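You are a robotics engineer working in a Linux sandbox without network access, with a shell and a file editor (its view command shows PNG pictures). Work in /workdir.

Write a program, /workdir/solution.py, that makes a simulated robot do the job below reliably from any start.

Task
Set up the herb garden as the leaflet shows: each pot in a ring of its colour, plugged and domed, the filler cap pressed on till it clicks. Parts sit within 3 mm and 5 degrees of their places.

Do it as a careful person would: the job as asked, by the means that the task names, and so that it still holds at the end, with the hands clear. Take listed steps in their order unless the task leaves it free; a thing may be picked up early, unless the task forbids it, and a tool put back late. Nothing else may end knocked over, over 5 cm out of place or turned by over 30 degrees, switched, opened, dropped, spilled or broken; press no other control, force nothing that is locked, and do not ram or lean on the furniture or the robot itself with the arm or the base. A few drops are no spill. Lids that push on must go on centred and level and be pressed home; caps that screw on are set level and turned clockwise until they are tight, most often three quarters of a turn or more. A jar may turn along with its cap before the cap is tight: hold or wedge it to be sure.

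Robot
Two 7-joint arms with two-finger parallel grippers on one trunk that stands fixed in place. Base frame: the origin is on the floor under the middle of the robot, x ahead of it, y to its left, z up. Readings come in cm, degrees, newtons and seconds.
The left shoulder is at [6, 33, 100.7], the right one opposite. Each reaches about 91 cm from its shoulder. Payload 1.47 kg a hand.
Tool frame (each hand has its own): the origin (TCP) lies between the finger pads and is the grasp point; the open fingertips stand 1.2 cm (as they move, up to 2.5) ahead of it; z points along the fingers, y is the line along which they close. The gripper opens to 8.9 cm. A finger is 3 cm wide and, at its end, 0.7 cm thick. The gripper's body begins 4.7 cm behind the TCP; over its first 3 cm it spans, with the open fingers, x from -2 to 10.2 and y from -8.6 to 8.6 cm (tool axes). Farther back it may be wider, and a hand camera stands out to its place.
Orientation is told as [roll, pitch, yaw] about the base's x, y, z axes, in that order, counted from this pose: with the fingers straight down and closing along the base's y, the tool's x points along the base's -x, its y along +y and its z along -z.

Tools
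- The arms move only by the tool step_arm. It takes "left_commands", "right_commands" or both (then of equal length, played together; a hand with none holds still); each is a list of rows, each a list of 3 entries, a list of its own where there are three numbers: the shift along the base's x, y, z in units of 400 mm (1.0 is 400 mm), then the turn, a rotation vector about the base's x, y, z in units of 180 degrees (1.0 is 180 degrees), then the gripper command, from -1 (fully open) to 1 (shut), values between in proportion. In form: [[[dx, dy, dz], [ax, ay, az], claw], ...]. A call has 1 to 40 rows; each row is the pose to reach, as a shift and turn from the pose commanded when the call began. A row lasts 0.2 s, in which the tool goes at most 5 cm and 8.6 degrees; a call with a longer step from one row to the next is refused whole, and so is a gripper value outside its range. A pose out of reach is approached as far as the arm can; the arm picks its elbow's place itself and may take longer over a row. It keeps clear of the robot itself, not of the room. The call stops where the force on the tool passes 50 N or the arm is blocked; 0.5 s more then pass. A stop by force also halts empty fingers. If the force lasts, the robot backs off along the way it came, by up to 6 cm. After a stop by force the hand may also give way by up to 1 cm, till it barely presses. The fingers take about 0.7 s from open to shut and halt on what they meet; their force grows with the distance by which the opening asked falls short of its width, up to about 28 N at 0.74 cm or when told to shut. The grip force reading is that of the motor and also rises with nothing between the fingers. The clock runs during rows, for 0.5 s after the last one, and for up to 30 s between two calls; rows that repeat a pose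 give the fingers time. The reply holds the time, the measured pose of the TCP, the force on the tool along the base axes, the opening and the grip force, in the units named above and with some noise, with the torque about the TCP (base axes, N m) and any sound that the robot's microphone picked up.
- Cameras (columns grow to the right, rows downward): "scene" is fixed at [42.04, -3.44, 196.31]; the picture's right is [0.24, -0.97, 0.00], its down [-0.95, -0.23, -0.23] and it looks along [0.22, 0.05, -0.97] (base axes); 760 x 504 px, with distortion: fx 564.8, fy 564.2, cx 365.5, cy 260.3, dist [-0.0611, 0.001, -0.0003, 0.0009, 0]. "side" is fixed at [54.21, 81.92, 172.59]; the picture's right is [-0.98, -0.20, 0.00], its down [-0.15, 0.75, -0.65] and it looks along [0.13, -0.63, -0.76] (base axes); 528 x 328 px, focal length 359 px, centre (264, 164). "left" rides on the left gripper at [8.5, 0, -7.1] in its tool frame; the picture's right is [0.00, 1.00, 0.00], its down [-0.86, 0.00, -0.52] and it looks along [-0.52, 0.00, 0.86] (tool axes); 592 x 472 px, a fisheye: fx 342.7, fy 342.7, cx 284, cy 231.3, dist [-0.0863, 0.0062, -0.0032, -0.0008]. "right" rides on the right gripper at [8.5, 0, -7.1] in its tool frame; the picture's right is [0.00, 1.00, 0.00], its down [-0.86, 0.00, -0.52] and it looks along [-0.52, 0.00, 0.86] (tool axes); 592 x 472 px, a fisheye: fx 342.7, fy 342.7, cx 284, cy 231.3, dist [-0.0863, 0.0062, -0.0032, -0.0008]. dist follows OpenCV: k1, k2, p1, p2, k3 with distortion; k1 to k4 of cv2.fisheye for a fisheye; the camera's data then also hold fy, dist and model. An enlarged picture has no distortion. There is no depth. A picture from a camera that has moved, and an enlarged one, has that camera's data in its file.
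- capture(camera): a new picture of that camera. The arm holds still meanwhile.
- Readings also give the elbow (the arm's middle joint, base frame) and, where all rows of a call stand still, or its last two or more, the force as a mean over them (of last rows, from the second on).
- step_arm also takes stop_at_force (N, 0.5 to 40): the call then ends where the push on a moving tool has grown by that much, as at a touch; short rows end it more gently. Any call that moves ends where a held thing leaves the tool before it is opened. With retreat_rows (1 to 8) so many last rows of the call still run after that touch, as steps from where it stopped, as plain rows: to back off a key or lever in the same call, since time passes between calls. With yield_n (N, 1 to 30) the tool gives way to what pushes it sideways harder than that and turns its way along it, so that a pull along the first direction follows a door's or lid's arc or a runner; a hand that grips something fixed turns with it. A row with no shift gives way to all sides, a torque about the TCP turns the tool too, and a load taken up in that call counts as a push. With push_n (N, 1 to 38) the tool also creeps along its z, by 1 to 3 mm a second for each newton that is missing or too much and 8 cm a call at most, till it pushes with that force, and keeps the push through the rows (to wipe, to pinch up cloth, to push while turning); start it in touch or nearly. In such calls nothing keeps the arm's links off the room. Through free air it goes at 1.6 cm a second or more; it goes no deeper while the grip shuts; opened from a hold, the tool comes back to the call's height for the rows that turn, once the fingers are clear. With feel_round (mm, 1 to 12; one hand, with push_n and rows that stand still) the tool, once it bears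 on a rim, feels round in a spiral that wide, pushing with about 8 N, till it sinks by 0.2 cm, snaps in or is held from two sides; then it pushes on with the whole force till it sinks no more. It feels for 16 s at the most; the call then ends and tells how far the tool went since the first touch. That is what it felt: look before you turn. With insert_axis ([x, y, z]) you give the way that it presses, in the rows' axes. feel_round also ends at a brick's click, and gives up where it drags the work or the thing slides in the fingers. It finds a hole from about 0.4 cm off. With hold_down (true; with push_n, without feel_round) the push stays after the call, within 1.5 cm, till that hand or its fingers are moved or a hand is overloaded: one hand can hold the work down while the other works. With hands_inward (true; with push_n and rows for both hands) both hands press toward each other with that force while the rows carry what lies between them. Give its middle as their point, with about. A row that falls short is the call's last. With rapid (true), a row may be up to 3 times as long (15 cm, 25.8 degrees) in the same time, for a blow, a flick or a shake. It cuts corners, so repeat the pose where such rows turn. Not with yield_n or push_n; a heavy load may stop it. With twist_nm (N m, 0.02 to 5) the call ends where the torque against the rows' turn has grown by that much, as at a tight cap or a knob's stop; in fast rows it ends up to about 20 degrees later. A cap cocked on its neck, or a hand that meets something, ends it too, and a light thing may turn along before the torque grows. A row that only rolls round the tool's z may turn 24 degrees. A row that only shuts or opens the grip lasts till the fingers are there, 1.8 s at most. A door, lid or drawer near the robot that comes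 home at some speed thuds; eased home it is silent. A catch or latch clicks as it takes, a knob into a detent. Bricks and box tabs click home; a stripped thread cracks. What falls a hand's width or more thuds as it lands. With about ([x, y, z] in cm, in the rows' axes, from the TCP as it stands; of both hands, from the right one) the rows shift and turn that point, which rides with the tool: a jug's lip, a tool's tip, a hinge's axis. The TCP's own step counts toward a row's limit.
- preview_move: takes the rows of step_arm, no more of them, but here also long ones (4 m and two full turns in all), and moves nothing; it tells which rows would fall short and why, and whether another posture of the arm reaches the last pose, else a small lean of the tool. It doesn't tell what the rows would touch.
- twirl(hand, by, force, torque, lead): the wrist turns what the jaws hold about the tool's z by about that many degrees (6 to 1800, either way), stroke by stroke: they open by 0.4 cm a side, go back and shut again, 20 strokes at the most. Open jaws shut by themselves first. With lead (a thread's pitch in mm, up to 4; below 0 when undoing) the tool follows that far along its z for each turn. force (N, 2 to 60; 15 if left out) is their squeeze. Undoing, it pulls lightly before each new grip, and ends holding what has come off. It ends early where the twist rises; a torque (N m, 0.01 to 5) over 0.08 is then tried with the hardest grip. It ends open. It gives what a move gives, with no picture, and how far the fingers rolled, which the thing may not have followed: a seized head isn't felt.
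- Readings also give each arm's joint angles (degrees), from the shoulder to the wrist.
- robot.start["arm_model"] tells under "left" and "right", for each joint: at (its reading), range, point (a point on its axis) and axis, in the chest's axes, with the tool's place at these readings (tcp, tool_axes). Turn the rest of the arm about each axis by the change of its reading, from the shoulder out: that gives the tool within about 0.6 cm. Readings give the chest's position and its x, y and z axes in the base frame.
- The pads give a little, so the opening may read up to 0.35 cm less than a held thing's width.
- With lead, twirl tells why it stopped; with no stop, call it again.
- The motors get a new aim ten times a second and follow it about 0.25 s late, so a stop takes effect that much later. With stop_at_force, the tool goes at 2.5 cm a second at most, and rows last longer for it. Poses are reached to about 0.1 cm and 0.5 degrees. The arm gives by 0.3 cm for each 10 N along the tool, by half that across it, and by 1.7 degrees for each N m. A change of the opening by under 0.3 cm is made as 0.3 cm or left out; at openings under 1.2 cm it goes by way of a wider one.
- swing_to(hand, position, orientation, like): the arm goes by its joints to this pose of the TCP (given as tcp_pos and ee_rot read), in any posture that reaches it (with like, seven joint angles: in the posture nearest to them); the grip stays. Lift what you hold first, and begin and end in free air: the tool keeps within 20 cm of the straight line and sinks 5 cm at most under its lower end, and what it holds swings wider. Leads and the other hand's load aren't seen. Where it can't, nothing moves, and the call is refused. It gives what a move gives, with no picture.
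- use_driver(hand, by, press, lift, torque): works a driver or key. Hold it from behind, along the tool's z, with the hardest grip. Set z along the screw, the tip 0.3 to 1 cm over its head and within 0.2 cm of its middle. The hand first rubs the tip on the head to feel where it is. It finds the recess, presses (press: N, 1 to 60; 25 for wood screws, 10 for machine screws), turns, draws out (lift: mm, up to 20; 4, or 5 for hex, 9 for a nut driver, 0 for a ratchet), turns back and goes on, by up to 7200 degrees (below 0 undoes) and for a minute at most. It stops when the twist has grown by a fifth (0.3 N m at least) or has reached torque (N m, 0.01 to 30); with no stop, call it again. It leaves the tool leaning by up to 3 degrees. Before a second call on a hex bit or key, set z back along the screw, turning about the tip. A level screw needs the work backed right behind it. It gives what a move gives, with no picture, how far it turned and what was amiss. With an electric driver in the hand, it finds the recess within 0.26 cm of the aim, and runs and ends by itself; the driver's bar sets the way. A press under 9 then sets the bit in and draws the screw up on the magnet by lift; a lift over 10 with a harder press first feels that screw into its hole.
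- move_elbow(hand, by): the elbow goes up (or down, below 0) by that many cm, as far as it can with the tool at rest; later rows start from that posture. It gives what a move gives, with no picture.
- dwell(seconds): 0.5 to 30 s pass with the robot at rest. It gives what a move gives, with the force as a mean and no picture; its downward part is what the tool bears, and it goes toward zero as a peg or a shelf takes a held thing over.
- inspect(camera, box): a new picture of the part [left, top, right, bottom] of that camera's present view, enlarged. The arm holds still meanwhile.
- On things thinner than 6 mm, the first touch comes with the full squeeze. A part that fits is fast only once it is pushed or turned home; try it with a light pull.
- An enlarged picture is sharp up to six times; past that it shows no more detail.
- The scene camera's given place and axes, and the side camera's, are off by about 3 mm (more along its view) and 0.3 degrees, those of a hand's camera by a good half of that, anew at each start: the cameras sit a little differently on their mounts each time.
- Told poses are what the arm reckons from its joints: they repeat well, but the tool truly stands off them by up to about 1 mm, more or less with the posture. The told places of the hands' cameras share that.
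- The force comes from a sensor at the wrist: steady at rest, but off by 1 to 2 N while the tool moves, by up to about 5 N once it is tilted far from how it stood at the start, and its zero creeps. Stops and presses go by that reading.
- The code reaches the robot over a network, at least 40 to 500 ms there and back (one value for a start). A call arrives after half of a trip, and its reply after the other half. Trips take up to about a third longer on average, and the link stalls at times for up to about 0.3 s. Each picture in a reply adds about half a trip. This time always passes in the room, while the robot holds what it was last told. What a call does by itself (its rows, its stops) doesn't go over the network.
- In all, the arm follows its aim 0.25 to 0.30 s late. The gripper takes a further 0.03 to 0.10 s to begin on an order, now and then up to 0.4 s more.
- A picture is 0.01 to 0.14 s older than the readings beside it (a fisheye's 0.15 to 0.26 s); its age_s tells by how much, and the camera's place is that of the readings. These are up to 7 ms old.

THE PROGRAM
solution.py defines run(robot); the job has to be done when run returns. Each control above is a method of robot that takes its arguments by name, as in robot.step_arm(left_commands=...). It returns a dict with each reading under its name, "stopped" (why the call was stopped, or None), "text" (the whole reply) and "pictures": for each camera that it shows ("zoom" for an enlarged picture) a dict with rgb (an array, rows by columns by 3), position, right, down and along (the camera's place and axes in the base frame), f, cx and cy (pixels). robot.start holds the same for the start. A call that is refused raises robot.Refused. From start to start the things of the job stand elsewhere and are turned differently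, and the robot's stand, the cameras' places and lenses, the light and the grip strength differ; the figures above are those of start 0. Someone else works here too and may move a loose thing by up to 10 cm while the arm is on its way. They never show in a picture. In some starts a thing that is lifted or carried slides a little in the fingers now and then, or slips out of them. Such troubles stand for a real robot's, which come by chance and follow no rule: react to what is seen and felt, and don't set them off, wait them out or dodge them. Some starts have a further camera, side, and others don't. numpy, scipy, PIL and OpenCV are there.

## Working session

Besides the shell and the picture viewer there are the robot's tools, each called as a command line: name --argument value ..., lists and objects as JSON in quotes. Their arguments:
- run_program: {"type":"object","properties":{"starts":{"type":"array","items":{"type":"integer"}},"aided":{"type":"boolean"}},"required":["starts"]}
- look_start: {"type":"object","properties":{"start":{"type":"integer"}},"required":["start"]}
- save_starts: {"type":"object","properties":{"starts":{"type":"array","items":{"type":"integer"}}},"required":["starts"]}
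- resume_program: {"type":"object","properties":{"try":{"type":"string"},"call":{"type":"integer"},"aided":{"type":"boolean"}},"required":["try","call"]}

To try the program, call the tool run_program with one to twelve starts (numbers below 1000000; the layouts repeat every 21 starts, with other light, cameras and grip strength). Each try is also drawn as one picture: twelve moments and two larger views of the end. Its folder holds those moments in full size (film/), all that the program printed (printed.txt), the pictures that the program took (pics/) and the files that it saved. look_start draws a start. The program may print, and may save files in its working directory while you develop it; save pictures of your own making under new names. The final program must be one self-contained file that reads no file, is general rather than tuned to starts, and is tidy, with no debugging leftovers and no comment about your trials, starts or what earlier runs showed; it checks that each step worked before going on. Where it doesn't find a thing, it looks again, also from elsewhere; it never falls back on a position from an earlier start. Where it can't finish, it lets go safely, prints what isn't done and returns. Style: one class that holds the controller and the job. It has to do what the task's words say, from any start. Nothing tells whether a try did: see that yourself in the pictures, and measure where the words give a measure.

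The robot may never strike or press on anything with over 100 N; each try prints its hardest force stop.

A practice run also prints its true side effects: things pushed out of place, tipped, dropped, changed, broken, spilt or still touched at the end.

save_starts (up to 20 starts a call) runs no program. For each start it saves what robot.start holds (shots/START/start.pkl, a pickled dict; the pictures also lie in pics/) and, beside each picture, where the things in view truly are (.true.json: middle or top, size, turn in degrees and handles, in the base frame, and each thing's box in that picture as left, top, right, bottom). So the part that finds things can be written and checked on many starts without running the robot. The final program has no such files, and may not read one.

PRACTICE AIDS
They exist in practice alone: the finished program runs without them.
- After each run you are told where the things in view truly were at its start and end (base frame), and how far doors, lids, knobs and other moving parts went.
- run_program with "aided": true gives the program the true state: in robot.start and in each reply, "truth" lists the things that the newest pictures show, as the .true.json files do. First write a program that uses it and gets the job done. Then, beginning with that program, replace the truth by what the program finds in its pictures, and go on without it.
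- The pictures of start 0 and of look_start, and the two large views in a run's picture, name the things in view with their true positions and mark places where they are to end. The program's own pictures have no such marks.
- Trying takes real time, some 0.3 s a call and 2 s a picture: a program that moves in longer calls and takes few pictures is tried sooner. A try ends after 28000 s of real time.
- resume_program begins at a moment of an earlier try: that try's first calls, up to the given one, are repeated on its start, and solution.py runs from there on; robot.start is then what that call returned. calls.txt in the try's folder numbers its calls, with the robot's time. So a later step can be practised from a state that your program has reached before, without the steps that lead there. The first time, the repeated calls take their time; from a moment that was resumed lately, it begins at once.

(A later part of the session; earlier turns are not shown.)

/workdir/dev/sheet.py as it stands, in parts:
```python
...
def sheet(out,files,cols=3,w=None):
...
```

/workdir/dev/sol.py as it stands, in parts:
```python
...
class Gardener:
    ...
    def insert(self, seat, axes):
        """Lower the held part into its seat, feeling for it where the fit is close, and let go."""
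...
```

run_program --starts '[336,337,338,347,348]'

```text
start 336: the program ran to its end; ended at 813 s after 600 calls; force stops 0; side effects: none; picture: runs/028_start336/film.png
truly, at the start (base frame, cm): herb garden tank middle [81.2, 8.0, 78.7], turned -90.0 degrees; pot deck middle [83.2, 38.0, 79.3], turned -90.0 degrees; green net pot middle [63.0, 47.0, 78.5], turned -90.0 degrees; peat plug middle [65.2, 17.9, 78.9], turned -85.0 degrees; grow dome middle [63.1, -11.6, 78.7], turned -88.0 degrees; yellow net pot middle [62.9, 28.0, 78.5], turned 0.0 degrees; peat plug middle [60.8, 13.5, 78.9], turned -85.0 degrees; grow dome middle [70.7, -16.7, 78.7], turned -88.0 degrees; purple net pot middle [70.2, 38.0, 78.5], turned -90.0 degrees; peat plug middle [65.9, 10.0, 78.9], turned -85.0 degrees; grow dome middle [63.5, -22.4, 78.7], turned -88.0 degrees; purple net pot middle [70.2, 47.0, 78.5], turned -90.0 degrees; peat plug middle [61.4, 5.6, 78.9], turned -85.0 degrees; grow dome middle [71.1, -27.5, 78.7], turned -88.0 degrees; green net pot middle [70.2, 29.0, 78.5], turned -90.0 degrees; peat plug middle [66.5, 2.0, 78.9], turned -85.0 degrees
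truly, at the end (base frame, cm): herb garden tank middle [81.2, 7.7, 78.7], turned -90.0 degrees; pot deck middle [81.2, 7.7, 82.1], turned -91.0 degrees; green net pot middle [85.3, 17.1, 80.3], turned -113.0 degrees; peat plug middle [85.3, 17.1, 81.1], turned -86.0 degrees; grow dome middle [85.3, 17.1, 83.6], turned -57.0 degrees; yellow net pot middle [77.2, 2.1, 80.3], turned 14.0 degrees; peat plug middle [77.6, 17.2, 81.1], turned -77.0 degrees; grow dome middle [77.4, 17.2, 83.6], turned -38.0 degrees; purple net pot middle [85.1, 2.2, 80.3], turned -111.0 degrees; peat plug middle [85.2, 9.6, 81.1], turned -86.0 degrees; grow dome middle [85.2, 9.6, 83.6], turned -57.0 degrees; purple net pot middle [77.5, 17.2, 80.3], turned -77.0 degrees; peat plug middle [77.3, 9.7, 81.1], turned -75.0 degrees; grow dome middle [77.4, 9.7, 83.6], turned -58.0 degrees; green net pot middle [77.4, 9.7, 80.3], turned -115.0 degrees; peat plug middle [85.0, 2.0, 81.1], turned -75.0 degrees
Looking again: the fingers missed the pot.
The herb garden is set up.

start 337: the program ran to its end; ended at 896 s after 599 calls; force stops 0; side effects: none; picture: runs/028_start337/film.png
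truly, at the start (base frame, cm): herb garden tank middle [76.2, 8.0, 78.7], turned -90.0 degrees; pot deck middle [77.2, 37.8, 79.3], turned -91.0 degrees; green net pot middle [57.1, 47.1, 78.5], turned -91.0 degrees; peat plug middle [62.1, 18.5, 78.9], turned -90.0 degrees; grow dome middle [59.0, -11.7, 78.7], turned -90.0 degrees; yellow net pot middle [56.9, 29.1, 78.5], turned -91.0 degrees; peat plug middle [56.5, 12.8, 78.9], turned 171.0 degrees; grow dome middle [66.5, -17.0, 78.7], turned -90.0 degrees; purple net pot middle [64.2, 38.0, 78.5], turned -91.0 degrees; peat plug middle [62.1, 10.5, 78.9], turned -90.0 degrees; grow dome middle [59.3, -19.0, 78.7], turned 104.0 degrees; purple net pot middle [64.3, 47.0, 78.5], turned -91.0 degrees; peat plug middle [57.3, 6.5, 78.9], turned -90.0 degrees; grow dome middle [66.5, -27.8, 78.7], turned -90.0 degrees; green net pot middle [64.1, 29.0, 78.5], turned -91.0 degrees; peat plug middle [62.1, 2.5, 78.9], turned -90.0 degrees
truly, at the end (base frame, cm): herb garden tank middle [76.1, 8.0, 78.7], turned -90.0 degrees; pot deck middle [76.2, 7.9, 82.1], turned -90.0 degrees; green net pot middle [80.2, 17.4, 80.3], turned -120.0 degrees; peat plug middle [80.2, 17.4, 81.1], turned -88.0 degrees; grow dome middle [80.2, 17.4, 83.6], turned -60.0 degrees; yellow net pot middle [72.3, 2.4, 80.3], turned -91.0 degrees; peat plug middle [72.4, 17.4, 81.1], turned -177.0 degrees; grow dome middle [72.4, 17.4, 83.6], turned -60.0 degrees; purple net pot middle [80.2, 2.4, 80.3], turned -111.0 degrees; peat plug middle [80.2, 10.0, 81.1], turned -92.0 degrees; grow dome middle [80.2, 9.9, 83.6], turned 123.0 degrees; purple net pot middle [72.4, 17.5, 80.3], turned -111.0 degrees; peat plug middle [72.4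, 9.9, 81.1], turned -80.0 degrees; grow dome middle [72.4, 9.9, 83.6], turned -30.0 degrees; green net pot middle [72.4, 9.9, 80.3], turned -111.0 degrees; peat plug middle [80.2, 2.3, 81.1], turned -80.0 degrees
Looking again: the fingers missed the pot.
The herb garden is set up.

start 338: the program ran to its end; ended at 693 s after 562 calls; force stops 0; side effects: none; picture: runs/028_start338/film.png
truly, at the start (base frame, cm): herb garden tank middle [76.4, 18.2, 78.7], turned -91.0 degrees; pot deck middle [78.2, 48.0, 79.3], turned -90.0 degrees; green net pot middle [58.0, 57.0, 78.5], turned -90.0 degrees; peat plug middle [62.1, 28.5, 78.9], turned -90.0 degrees; grow dome middle [62.1, -2.5, 78.7], turned -101.0 degrees; yellow net pot middle [58.0, 39.0, 78.5], turned -90.0 degrees; peat plug middle [57.3, 24.5, 78.9], turned -90.0 degrees; grow dome middle [68.4, -9.1, 78.7], turned -101.0 degrees; purple net pot middle [65.2, 48.0, 78.5], turned -90.0 degrees; peat plug middle [62.1, 20.5, 78.9], turned -90.0 degrees; grow dome middle [60.2, -13.1, 78.7], turned -101.0 degrees; purple net pot middle [65.2, 57.0, 78.5], turned -90.0 degrees; peat plug middle [56.1, 13.6, 78.9], turned -110.0 degrees; grow dome middle [66.2, -18.5, 78.7], turned -18.0 degrees; green net pot middle [65.2, 39.0, 78.5], turned -90.0 degrees; peat plug middle [62.1, 12.5, 78.9], turned -90.0 degrees
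truly, at the end (base frame, cm): herb garden tank middle [76.4, 18.1, 78.7], turned -91.0 degrees; pot deck middle [76.4, 18.1, 82.1], turned -91.0 degrees; green net pot middle [80.6, 27.5, 80.3], turned -109.0 degrees; peat plug middle [80.6, 27.5, 81.1], turned -86.0 degrees; grow dome middle [80.6, 27.5, 83.6], turned -71.0 degrees; yellow net pot middle [72.6, 12.6, 80.3], turned -100.0 degrees; peat plug middle [72.8, 27.6, 81.1], turned -79.0 degrees; grow dome middle [72.8, 27.6, 83.6], turned -50.0 degrees; purple net pot middle [80.3, 12.5, 80.3], turned -122.0 degrees; peat plug middle [80.5, 20.0, 81.1], turned -88.0 degrees; grow dome middle [80.5, 20.0, 83.6], turned -71.0 degrees; purple net pot middle [72.8, 27.6, 80.3], turned -109.0 degrees; peat plug middle [72.6, 20.1, 81.1], turned -70.0 degrees; grow dome middle [72.6, 20.2, 83.6], turned 12.0 degrees; green net pot middle [72.7, 20.1, 80.3], turned -111.0 degrees; peat plug middle [80.3, 12.4, 81.1], turned -92.0 degrees
The herb garden is set up.

start 347: the program ran to its end; ended at 690 s after 561 calls; force stops 0; side effects: none; picture: runs/028_start347/film.png
truly, at the start (base frame, cm): herb garden tank middle [76.2, 18.0, 78.7], turned -90.0 degrees; pot deck middle [78.2, 48.0, 79.3], turned -90.0 degrees; green net pot middle [56.9, 55.5, 78.5], turned 74.0 degrees; peat plug middle [62.1, 28.5, 78.9], turned -90.0 degrees; grow dome middle [61.7, -2.0, 78.7], turned -94.0 degrees; yellow net pot middle [58.0, 39.0, 78.5], turned -90.0 degrees; peat plug middle [57.3, 24.5, 78.9], turned -90.0 degrees; grow dome middle [67.9, -11.2, 78.7], turned 156.0 degrees; purple net pot middle [65.2, 48.0, 78.5], turned -90.0 degrees; peat plug middle [62.2, 22.1,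 78.9], turned 11.0 degrees; grow dome middle [59.8, -16.2, 78.7], turned -19.0 degrees; purple net pot middle [65.2, 57.0, 78.5], turned -90.0 degrees; peat plug middle [57.3, 16.5, 78.9], turned -90.0 degrees; grow dome middle [67.9, -18.7, 78.7], turned -94.0 degrees; green net pot middle [65.2, 39.0, 78.5], turned -90.0 degrees; peat plug middle [62.1, 12.5, 78.9], turned -90.0 degrees
truly, at the end (base frame, cm): herb garden tank middle [76.1, 18.0, 78.7], turned -90.0 degrees; pot deck middle [76.2, 18.0, 82.1], turned -90.0 degrees; green net pot middle [80.2, 27.5, 80.3], turned 55.0 degrees; peat plug middle [80.3, 27.5, 81.1], turned -88.0 degrees; grow dome middle [80.2, 27.5, 83.6], turned -35.0 degrees; yellow net pot middle [72.4, 12.5, 80.3], turned -101.0 degrees; peat plug middle [72.4, 27.6, 81.1], turned -77.0 degrees; grow dome middle [80.2, 20.0, 83.6], turned -164.0 degrees; purple net pot middle [80.2, 12.5, 80.3], turned -121.0 degrees; peat plug middle [80.2, 20.0, 81.1], turned 9.0 degrees; grow dome middle [72.4, 20.0, 83.6], turned 10.0 degrees; purple net pot middle [72.3, 27.5, 80.3], turned -109.0 degrees; peat plug middle [72.3, 20.1, 81.1], turned -81.0 degrees; grow dome middle [80.2, 12.5, 83.6], turned -74.0 degrees; green net pot middle [72.4, 20.0, 80.3], turned -110.0 degrees; peat plug middle [80.1, 12.5, 81.1], turned -92.0 degrees
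The herb garden is set up.

start 348: the program ran to its end; ended at 830 s after 574 calls; force stops 0; side effects: none; picture: runs/028_start348/film.png
truly, at the start (base frame, cm): herb garden tank middle [81.2, 13.0, 78.7], turned -90.0 degrees; pot deck middle [83.2, 43.0, 79.3], turned -90.0 degrees; green net pot middle [63.0, 52.0, 78.5], turned -90.0 degrees; peat plug middle [65.8, 23.2, 78.9], turned -85.0 degrees; grow dome middle [66.2, -6.5, 78.7], turned -91.0 degrees; yellow net pot middle [63.0, 34.0, 78.5], turned -90.0 degrees; peat plug middle [61.3, 18.8, 78.9], turned -85.0 degrees; grow dome middle [72.8, -14.7, 78.7], turned -85.0 degrees; purple net pot middle [70.2, 43.0, 78.5], turned -90.0 degrees; peat plug middle [66.5, 15.3, 78.9], turned -85.0 degrees; grow dome middle [66.0, -17.3, 78.7], turned -91.0 degrees; purple net pot middle [70.2, 52.0, 78.5], turned -90.0 degrees; peat plug middle [62.0, 10.9, 78.9], turned -85.0 degrees; grow dome middle [72.7, -25.5, 78.7], turned 93.0 degrees; green net pot middle [70.2, 34.0, 78.5], turned -90.0 degrees; peat plug middle [67.1, 7.3, 78.9], turned -85.0 degrees
truly, at the end (base frame, cm): herb garden tank middle [81.2, 13.0, 78.7], turned -90.0 degrees; pot deck middle [81.2, 13.0, 82.1], turned -90.0 degrees; green net pot middle [85.2, 22.5, 80.3], turned -120.0 degrees; peat plug middle [85.3, 22.6, 81.1], turned -85.0 degrees; grow dome middle [85.3, 22.5, 83.6], turned -71.0 degrees; yellow net pot middle [77.4, 7.6, 80.3], turned -90.0 degrees; peat plug middle [77.5, 22.5, 81.1], turned -85.0 degrees; grow dome middle [77.5, 22.5, 83.6], turned -85.0 degrees; purple net pot middle [85.2, 7.4, 80.3], turned -124.0 degrees; peat plug middle [85.3, 15.1, 81.1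], turned -76.0 degrees; grow dome middle [85.2, 15.1, 83.6], turned -61.0 degrees; purple net pot middle [77.4, 22.5, 80.3], turned -119.0 degrees; peat plug middle [77.5, 15.1, 81.1], turned -76.0 degrees; grow dome middle [77.3, 15.0, 83.6], turned 113.0 degrees; green net pot middle [77.4, 15.0, 80.3], turned -100.0 degrees; peat plug middle [85.2, 7.5, 81.1], turned -86.0 degrees
The herb garden is set up.
```

run_program --starts '[350,351,353,354,356]'

```text
start 350: the program ran to its end; ended at 991 s after 598 calls; force stops 0; side effects: none; picture: runs/029_start350/film.png
truly, at the start (base frame, cm): herb garden tank middle [76.2, 18.0, 78.7], turned -90.0 degrees; pot deck middle [78.2, 48.0, 79.3], turned -90.0 degrees; green net pot middle [58.0, 57.0, 78.5], turned -90.0 degrees; peat plug middle [62.1, 28.5, 78.9], turned -90.0 degrees; grow dome middle [61.1, -2.9, 78.7], turned -7.0 degrees; yellow net pot middle [58.0, 39.0, 78.5], turned -90.0 degrees; peat plug middle [57.3, 24.5, 78.9], turned -90.0 degrees; grow dome middle [67.9, -7.5, 78.7], turned -94.0 degrees; purple net pot middle [65.2, 48.0, 78.5], turned -90.0 degrees; peat plug middle [62.1, 20.5, 78.9], turned -90.0 degrees; grow dome middle [59.7, -10.2, 78.7], turned -68.0 degrees; purple net pot middle [65.2, 57.0, 78.5], turned -90.0 degrees; peat plug middle [57.3, 16.5, 78.9], turned -90.0 degrees; grow dome middle [67.1, -18.3, 78.7], turned -94.0 degrees; green net pot middle [65.6, 37.1, 78.5], turned -177.0 degrees; peat plug middle [62.1, 12.5, 78.9], turned -90.0 degrees
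truly, at the end (base frame, cm): herb garden tank middle [76.1, 18.0, 78.7], turned -90.0 degrees; pot deck middle [76.2, 17.9, 82.1], turned -90.0 degrees; green net pot middle [80.1, 27.3, 80.3], turned -107.0 degrees; peat plug middle [80.1, 27.4, 81.1], turned -89.0 degrees; grow dome middle [80.1, 27.3, 83.6], turned 43.0 degrees; yellow net pot middle [72.4, 12.4, 80.3], turned -100.0 degrees; peat plug middle [72.4, 27.4, 81.1], turned -79.0 degrees; grow dome middle [72.3, 27.5, 83.6], turned -44.0 degrees; purple net pot middle [80.2, 12.3, 80.3], turned -130.0 degrees; peat plug middle [80.2, 19.9, 81.1], turned -89.0 degrees; grow dome middle [80.1, 19.9, 83.6], turned -34.0 degrees; purple net pot middle [72.3, 27.4, 80.3], turned -110.0 degrees; peat plug middle [72.4, 19.9, 81.1], turned -82.0 degrees; grow dome middle [72.4, 19.9, 83.6], turned -54.0 degrees; green net pot middle [72.4, 19.8, 80.3], turned 173.0 degrees; peat plug middle [80.2, 12.4, 81.1], turned -92.0 degrees
Looking again: the fingers missed the pot.
The herb garden is set up.

start 351: the program ran to its end; ended at 822 s after 597 calls; force stops 0; side effects: none; picture: runs/029_start351/film.png
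truly, at the start (base frame, cm): herb garden tank middle [81.2, 8.0, 78.7], turned -90.0 degrees; pot deck middle [81.7, 38.7, 79.3], turned -88.0 degrees; green net pot middle [61.3, 47.0, 78.5], turned -88.0 degrees; peat plug middle [67.1, 18.5, 78.9], turned -90.0 degrees; grow dome middle [64.7, -12.1, 78.7], turned -92.0 degrees; yellow net pot middle [61.9, 29.0, 78.5], turned -88.0 degrees; peat plug middle [57.5, 14.7, 78.5], turned 116.0 degrees; grow dome middle [71.9, -17.8, 78.7], turned -92.0 degrees; purple net pot middle [69.3, 35.2, 78.5], turned 117.0 degrees; peat plug middle [66.7, 12.8, 78.9], turned 178.0 degrees; grow dome middle [64.3, -22.9, 78.7], turned -92.0 degrees; purple net pot middle [68.5, 47.3, 78.5], turned -88.0 degrees; peat plug middle [62.3, 6.5, 78.9], turned -90.0 degrees; grow dome middle [71.5, -28.6, 78.7], turned -92.0 degrees; green net pot middle [69.4, 26.9, 78.5], turned 73.0 degrees; peat plug middle [67.1, 2.5, 78.9], turned -90.0 degrees
truly, at the end (base frame, cm): herb garden tank middle [81.0, 7.9, 78.7], turned -90.0 degrees; pot deck middle [81.1, 7.8, 82.1], turned -90.0 degrees; green net pot middle [85.1, 17.3, 80.3], turned -108.0 degrees; peat plug middle [85.1, 17.3, 81.1], turned -119.0 degrees; grow dome middle [85.1, 17.3, 83.6], turned -62.0 degrees; yellow net pot middle [77.2, 2.3, 80.3], turned -88.0 degrees; peat plug middle [77.2, 17.3, 81.1], turned 125.0 degrees; grow dome middle [77.3, 17.2, 83.6], turned -43.0 degrees; purple net pot middle [85.1, 2.3, 80.3], turned 96.0 degrees; peat plug middle [85.1, 9.7, 81.1], turned 177.0 degrees; grow dome middle [85.1, 9.7, 83.6], turned -52.0 degrees; purple net pot middle [77.3, 17.3, 80.3], turned -109.0 degrees; peat plug middle [77.2, 9.8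, 81.1], turned -80.0 degrees; grow dome middle [77.2, 9.8, 83.6], turned -63.0 degrees; green net pot middle [77.3, 9.8, 80.3], turned 62.0 degrees; peat plug middle [85.1, 2.3, 81.1], turned -78.0 degrees
Looking again: the fingers missed the pot.
The herb garden is set up.

start 353: the program ran to its end; ended at 701 s after 567 calls; force stops 0; side effects: none; picture: runs/029_start353/film.png
truly, at the start (base frame, cm): herb garden tank middle [76.2, 13.0, 78.7], turned -90.0 degrees; pot deck middle [78.2, 43.0, 79.3], turned -90.0 degrees; green net pot middle [58.0, 52.0, 78.5], turned -90.0 degrees; peat plug middle [62.1, 23.5, 78.9], turned -90.0 degrees; grow dome middle [57.7, -5.5, 78.7], turned -90.0 degrees; yellow net pot middle [58.0, 34.0, 78.5], turned -90.0 degrees; peat plug middle [52.6, 20.3, 78.5], turned 52.0 degrees; grow dome middle [65.1, -10.9, 78.7], turned -90.0 degrees; purple net pot middle [65.2, 43.0, 78.5], turned -90.0 degrees; peat plug middle [62.1, 15.5, 78.9], turned -90.0 degrees; grow dome middle [57.7, -16.3, 78.7], turned -90.0 degrees; purple net pot middle [65.2, 52.0, 78.5], turned -90.0 degrees; peat plug middle [57.3, 11.5, 78.9], turned -90.0 degrees; grow dome middle [64.7, -19.4, 78.7], turned 5.0 degrees; green net pot middle [65.2, 34.0, 78.5], turned -90.0 degrees; peat plug middle [62.1, 7.5, 78.9], turned -90.0 degrees
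truly, at the end (base frame, cm): herb garden tank middle [76.1, 13.0, 78.7], turned -90.0 degrees; pot deck middle [76.2, 12.9, 82.1], turned -90.0 degrees; green net pot middle [80.2, 22.4, 80.3], turned -119.0 degrees; peat plug middle [80.2, 22.3, 81.1], turned -88.0 degrees; grow dome middle [80.2, 22.3, 83.6], turned -59.0 degrees; yellow net pot middle [72.3, 7.5, 80.3], turned -94.0 degrees; peat plug middle [72.3, 22.4, 81.1], turned 64.0 degrees; grow dome middle [72.4, 22.4, 83.6], turned -51.0 degrees; purple net pot middle [80.1, 7.3, 80.3], turned -120.0 degrees; peat plug middle [80.1, 14.8, 81.1], turned -83.0 degrees; grow dome middle [80.1, 14.9, 83.6], turned -60.0 degrees; purple net pot middle [72.4, 22.4, 80.3], turned -120.0 degrees; peat plug middle [72.3, 14.8, 81.1], turned -93.0 degrees; grow dome middle [72.3, 14.9, 83.6], turned 25.0 degrees; green net pot middle [72.3, 14.9, 80.3], turned -110.0 degrees; peat plug middle [80.1, 7.3, 81.1], turned -93.0 degrees
The herb garden is set up.

start 354: the program ran to its end; ended at 711 s after 564 calls; force stops 0; side effects: none; picture: runs/029_start354/film.png
truly, at the start (base frame, cm): herb garden tank middle [76.2, 13.0, 78.7], turned -90.0 degrees; pot deck middle [78.2, 43.0, 79.3], turned -90.0 degrees; green net pot middle [58.0, 52.0, 78.5], turned -90.0 degrees; peat plug middle [62.1, 23.5, 78.9], turned -90.0 degrees; grow dome middle [59.9, -6.1, 78.7], turned -89.0 degrees; yellow net pot middle [58.0, 34.0, 78.5], turned -90.0 degrees; peat plug middle [57.3, 19.5, 78.9], turned -90.0 degrees; grow dome middle [67.4, -11.3, 78.7], turned -89.0 degrees; purple net pot middle [65.2, 43.0, 78.5], turned -90.0 degrees; peat plug middle [62.1, 15.5, 78.9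], turned -90.0 degrees; grow dome middle [60.1, -13.6, 78.7], turned -26.0 degrees; purple net pot middle [65.2, 52.0, 78.5], turned -90.0 degrees; peat plug middle [52.7, 9.9, 78.5], turned 40.0 degrees; grow dome middle [67.7, -22.1, 78.7], turned -89.0 degrees; green net pot middle [65.2, 34.0, 78.5], turned -90.0 degrees; peat plug middle [62.1, 7.5, 78.9], turned -90.0 degrees
truly, at the end (base frame, cm): herb garden tank middle [76.2, 13.0, 78.7], turned -90.0 degrees; pot deck middle [76.2, 12.9, 82.1], turned -90.0 degrees; green net pot middle [80.2, 22.4, 80.3], turned -119.0 degrees; peat plug middle [80.3, 22.4, 81.1], turned -88.0 degrees; grow dome middle [80.2, 22.4, 83.6], turned -59.0 degrees; yellow net pot middle [72.3, 7.4, 80.3], turned -90.0 degrees; peat plug middle [72.5, 22.6, 81.1], turned -89.0 degrees; grow dome middle [72.5, 22.5, 83.6], turned -50.0 degrees; purple net pot middle [80.1, 7.3, 80.3], turned -119.0 degrees; peat plug middle [80.2, 14.8, 81.1], turned -81.0 degrees; grow dome middle [80.1, 14.9, 83.6], turned 4.0 degrees; purple net pot middle [72.4, 22.5, 80.3], turned -120.0 degrees; peat plug middle [72.3, 14.9, 81.1], turned 53.0 degrees; grow dome middle [72.3, 14.9, 83.6], turned -49.0 degrees; green net pot middle [72.3, 15.0, 80.3], turned -109.0 degrees; peat plug middle [80.2, 7.4, 81.1], turned -92.0 degrees
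The herb garden is set up.

start 356: the program ran to its end; ended at 731 s after 598 calls; force stops 0; side effects: none; picture: runs/029_start356/film.png
truly, at the start (base frame, cm): herb garden tank middle [76.2, 3.0, 78.7], turned -90.0 degrees; pot deck middle [78.2, 33.0, 79.3], turned -90.0 degrees; green net pot middle [58.0, 42.0, 78.5], turned -90.0 degrees; peat plug middle [62.1, 13.5, 78.9], turned -90.0 degrees; grow dome middle [75.9, -15.2, 78.3], turned -78.0 degrees; yellow net pot middle [56.4, 22.9, 78.5], turned -42.0 degrees; peat plug middle [57.3, 9.5, 78.9], turned -90.0 degrees; grow dome middle [63.5, -21.2, 78.7], turned -90.0 degrees; purple net pot middle [65.2, 33.0, 78.5], turned -90.0 degrees; peat plug middle [62.5, 7.3, 78.9], turned -152.0 degrees; grow dome middle [56.1, -26.5, 78.7], turned -90.0 degrees; purple net pot middle [65.2, 42.0, 78.5], turned -90.0 degrees; peat plug middle [57.3, 1.5, 78.9], turned -90.0 degrees; grow dome middle [63.4, -32.0, 78.7], turned -90.0 degrees; green net pot middle [65.2, 24.0, 78.5], turned -90.0 degrees; peat plug middle [62.1, -2.5, 78.9], turned -90.0 degrees
truly, at the end (base frame, cm): herb garden tank middle [76.2, 3.0, 78.7], turned -90.0 degrees; pot deck middle [76.2, 3.0, 82.1], turned -90.0 degrees; green net pot middle [80.3, 12.5, 80.3], turned -142.0 degrees; peat plug middle [80.3, 12.5, 81.1], turned -91.0 degrees; grow dome middle [80.2, 12.5, 83.6], turned -108.0 degrees; yellow net pot middle [72.3, -2.6, 80.3], turned -32.0 degrees; peat plug middle [72.5, 12.5, 81.1], turned -91.0 degrees; grow dome middle [72.4, 12.5, 83.6], turned -50.0 degrees; purple net pot middle [80.2, -2.6, 80.3], turned -119.0 degrees; peat plug middle [80.1, 4.9, 81.1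], turned -153.0 degrees; grow dome middle [80.1, 5.0, 83.6], turned -71.0 degrees; purple net pot middle [72.4, 12.5, 80.3], turned -121.0 degrees; peat plug middle [72.4, 4.9, 81.1], turned -80.0 degrees; grow dome middle [72.4, 5.0, 83.6], turned -61.0 degrees; green net pot middle [72.4, 5.0, 80.3], turned -100.0 degrees; peat plug middle [80.3, -2.6, 81.1], turned -89.0 degrees
Looking again: the fingers missed the pot.
The herb garden is set up.
```

```bash
cd /workdir && md5sum solution.py dev/sol_v5.py && ls && cat dev/sheet.py && ls -d */028* */029* 2>/dev/null
```

```text
de2e9ea55beee08cf6eebab6787f6691  solution.py
de2e9ea55beee08cf6eebab6787f6691  dev/sol_v5.py
__pycache__
dev
pics
runs
shots
solution.py
start0
v
import sys,cv2,numpy as np,os
def sheet(out,files,cols=3,w=None):
    ims=[]
    for f in files:
        im=cv2.imread(f) if isinstance(f,str) else f
        if w: im=cv2.resize(im,(w,int(im.shape[0]*w/im.shape[1])),interpolation=cv2.INTER_AREA)
        if isinstance(f,str): cv2.putText(im,os.path.basename(f)[:-4],(5,15),0,.5,(0,255,255),1)
        ims.append(im)
    H=max(i.shape[0] for i in ims); W=max(i.shape[1] for i in ims)
    rows=-(-len(ims)//cols); S=np.zeros((rows*H,cols*W,3),np.uint8)
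    for k,i in enumerate(ims): S[k//cols*H:k//cols*H+i.shape[0],k%cols*W:k%cols*W+i.shape[1]]=i
    cv2.imwrite(out,S)
if __name__=='__main__':
    sheet(sys.argv[1],sys.argv[4:],int(sys.argv[2]),int(sys.argv[3]))
runs/028_start336
runs/028_start337
runs/028_start338
runs/028_start347
runs/028_start348
runs/029_start350
runs/029_start351
runs/029_start353
runs/029_start354
runs/029_start356
```

```bash
cd /workdir && cat dev/off3.py | head -120
```

```text
import sys,glob,json; sys.path.insert(0,'/workdir/dev')
from sol import *
END={20:(76.2,3),297:(76.1,12.9),298:(81.1,12.9),299:(76.1,12.8),300:(81.2,8),301:(76.2,8),302:(83.1,8.1),303:(76.2,12.9),304:(86.2,13),307:(76.2,18),310:(76.1,7.9),313:(81.2,8)}
def guess(d):
    pic=load(sorted(glob.glob(d+'/pics/*_zoom.json'))[-1]); c=pic['position']+pic['along']*36; c[2]=81
    return search(pic,SHAPES['garden'],['pale'],c,4,[(81,turn(y*UP)) for y in (-3,0,3)])[0]
def load(f):
    j=json.load(open(f)); j={k:(np.array(v) if isinstance(v,list) else v) for k,v in j.items()}
    j['rgb']=cv2.imread(f[:-4]+'png')[...,::-1]; return prepared(j,1)
ALL={}
for d in sorted(sum((glob.glob(f'runs/{r}_start*') for r in sys.argv[1:]),[])):
    s=int(d.split('start')[1]); g0=guess(d); mid=placed(g0,[0,1.75,0])
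    F=[]
    for f in sorted(glob.glob(d+'/pics/*_zoom.json')):
        j=json.load(open(f)); v=mid-np.array(j['position'])
        if 33<np.linalg.norm(v)<45 and angle_of(v@np.array(j['along'])/np.linalg.norm(v))<17: F.append(f)
    best={}
    for a,b in zip(F,F[1:]):
        if int(b.split('/')[-1][:3])-int(a.split('/')[-1][:3])>5: continue
        pics=[load(a),load(b)]; g=fit(pics,SHAPES['garden'],g0,leeway(.5,.3,0,1),.5); g=pose(g.place,g.axes)
        t=fit(pics,SHAPES['tank'],g,leeway(.3,0,0,.5),.35)
        for kind in SEATS:
            at=[NECK] if kind=='cap' else RINGS
            r=[fit(pics,TOPS[kind],pose(placed(g,p+SEATS[kind].foot*UP)),leeway(.3,.3)) for p in at]
            m=min(x.match for x in r)
            if m>.55 and t.match>.5 and (m>best.get(kind,(0,))[0] or kind in('dome','cap')):
                best[kind]=(m,max(apart(x.place,placed(t,p)) for x,p in zip(r,at)),[placed(inverse(t),x.place)[:2]-p[:2] for x,p in zip(r,at)],[placed(inverse(g),x.place)[:2]-p[:2] for x,p in zip(r,at)],[*(placed(inverse(t),placed(g,[0,1.75,0]))[:2]-[0,1.75]),turn_between(t.axes,g.axes)[2]])
    for k,v in best.items(): ALL.setdefault(k,[]).append(v)
    print(s,np.round(best['dome'][4],2),' '.join(f'{k} {v[1]*10:.1f} mm (m {v[0]:.2f})' for k,v in best.items()),flush=True)
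for k,V in ALL.items():
    a=np.vstack([v[2] for v in V]); b=np.vstack([v[3] for v in V])
    print(k,'to tank',a.mean(0).round(2),a.std(0).round(2),'max %.2f'%np.linalg.norm(a,axis=1).max(),'to garden',b.mean(0).round(2),b.std(0).round(2),'max %.2f'%np.linalg.norm(b,axis=1).max(),'garden in tank',np.mean([v[4] for v in V],0).round(2),np.std([v[4] for v in V],0).round(2))
```

```bash
cd /workdir && python3 - <<'E'
import sys,glob,cv2
sys.path.insert(0,'dev')
from sheet import sheet
ims=[]
for d in sorted(glob.glob('runs/028_*')+glob.glob('runs/029_*')):
    f=sorted(glob.glob(d+'/pics/*_zoom.png'))[-1]
    im=cv2.imread(f); cv2.putText(im,d.split('/')[1],(10,40),0,1.1,(0,255,255),2); ims.append(im)
sheet('/workdir/v/a.png',ims,4,480)
E
timeout 560 python3 dev/off3.py 028 029
```

```text
336 [-0.01 -0.03 -0.25] pot 1.5 mm (m 0.91) plug 2.0 mm (m 0.76) dome 1.5 mm (m 0.92) cap 0.6 mm (m 0.98)
337 [ 0.09 -0.01 -0.05] pot 2.1 mm (m 0.86) plug 2.5 mm (m 0.80) dome 2.6 mm (m 0.90) cap 1.1 mm (m 1.00)
338 [ 0.06 -0.08 -0.03] pot 2.0 mm (m 0.88) plug 2.2 mm (m 0.82) dome 2.5 mm (m 1.00) cap 0.8 mm (m 1.00)
347 [ 0.08  0.02 -0.04] pot 1.8 mm (m 0.86) plug 2.4 mm (m 0.74) dome 1.8 mm (m 0.85) cap 1.1 mm (m 0.98)
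348 [ 0.07  0.03 -0.06] pot 2.0 mm (m 0.86) plug 2.4 mm (m 0.84) dome 1.8 mm (m 0.90) cap 0.9 mm (m 0.96)
350 [ 0.02 -0.08 -0.04] pot 1.6 mm (m 0.89) plug 2.2 mm (m 0.82) dome 1.7 mm (m 0.94) cap 0.7 mm (m 1.00)
351 [ 0.09 -0.04 -0.09] pot 1.7 mm (m 0.88) plug 2.2 mm (m 0.72) dome 2.5 mm (m 0.88) cap 1.1 mm (m 0.96)
353 [ 0.03  0.01 -0.17] pot 1.7 mm (m 0.89) plug 2.5 mm (m 0.78) dome 1.8 mm (m 0.85) cap 0.3 mm (m 0.92)
354 [-0.   -0.05 -0.22] pot 2.1 mm (m 0.88) plug 2.4 mm (m 0.79) dome 1.8 mm (m 0.92) cap 0.3 mm (m 1.00)
356 [ 0.03 -0.02 -0.2 ] pot 1.8 mm (m 0.88) plug 2.1 mm (m 0.71) dome 1.0 mm (m 0.85) cap 0.2 mm (m 0.96)
pot to tank [0.13 0.01] [0.05 0.06] max 0.21 to garden [ 0.06 -0.01] [0.04 0.04] max 0.12 garden in tank [ 0.08  0.02 -0.  ] [0.01 0.04 0.03]
plug to tank [0.15 0.01] [0.07 0.07] max 0.25 to garden [ 0.06 -0.01] [0.07 0.05] max 0.25 garden in tank [ 0.08  0.02 -0.01] [0.01 0.04 0.04]
dome to tank [ 0.11 -0.02] [0.07 0.06] max 0.26 to garden [0.06 0.  ] [0.05 0.05] max 0.18 garden in tank [ 0.05 -0.02 -0.11] [0.03 0.04 0.08]
cap to tank [0.05 0.01] [0.06 0.03] max 0.11 to garden [0.02 0.02] [0.01 0.01] max 0.05 garden in tank [ 0.05 -0.02 -0.11] [0.03 0.04 0.08]
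```

View /workdir/v/a.png

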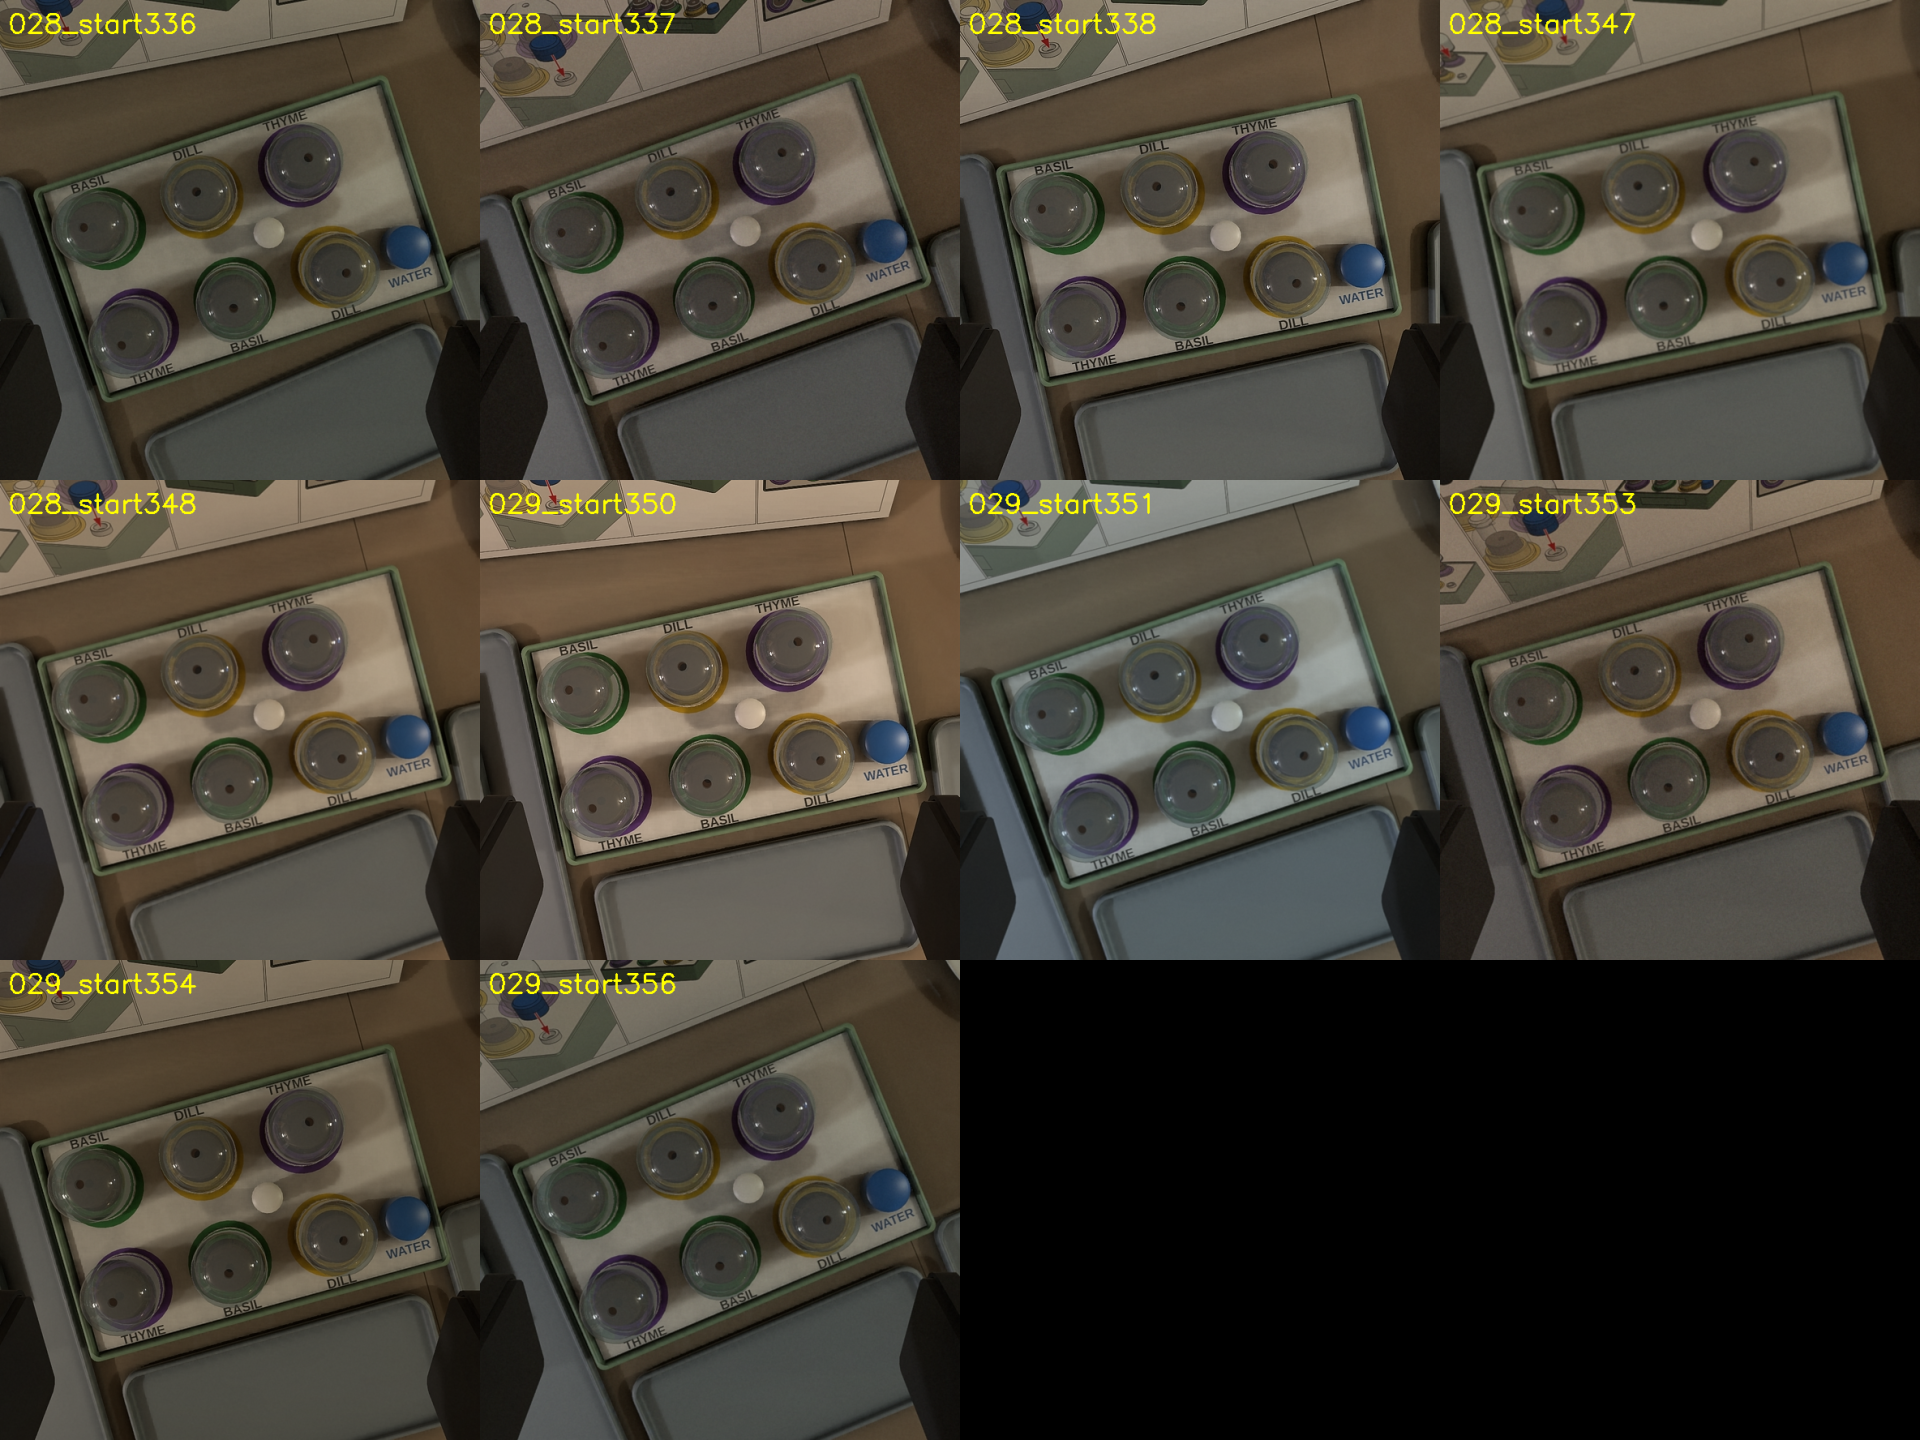

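```bash
cd /workdir && python3 -m py_compile solution.py && wc -l solution.py && grep -nE "open\(|imread|imwrite|pickle|truth|np\.load|np\.save" solution.py; grep -nE "^class |^def run" solution.py; for d in runs/025_* runs/026_* runs/028_* runs/029_*; do echo "$d: $(tr '\n' '|' < $d/printed.txt | cut -c1-220)"; done
```

```text
1287 solution.py
934:                self.reopen(seat)
936:    def reopen(self, seat):
1237:            self.reopen(seat)
617:class Gardener:
1286:def run(robot):
runs/025_start20: The herb garden is set up.|
runs/025_start297: Looking again: the fingers missed the plug.|The herb garden is set up.|
runs/025_start298: The herb garden is set up.|
runs/025_start299: The herb garden is set up.|
runs/025_start300: The herb garden is set up.|
runs/025_start301: The herb garden is set up.|
runs/026_start302: The herb garden is set up.|
runs/026_start303: Looking again: the fingers met something on their way to the dome.|The herb garden is set up.|
runs/026_start304: Looking again: the fingers missed the plug.|The herb garden is set up.|
runs/026_start307: The herb garden is set up.|
runs/026_start310: The herb garden is set up.|
runs/026_start313: The herb garden is set up.|
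runs/028_start336: Looking again: the fingers missed the pot.|The herb garden is set up.|
runs/028_start337: Looking again: the fingers missed the pot.|The herb garden is set up.|
runs/028_start338: The herb garden is set up.|
runs/028_start347: The herb garden is set up.|
runs/028_start348: The herb garden is set up.|
runs/029_start350: Looking again: the fingers missed the pot.|The herb garden is set up.|
runs/029_start351: Looking again: the fingers missed the pot.|The herb garden is set up.|
runs/029_start353: The herb garden is set up.|
runs/029_start354: The herb garden is set up.|
runs/029_start356: Looking again: the fingers missed the pot.|The herb garden is set up.|
```

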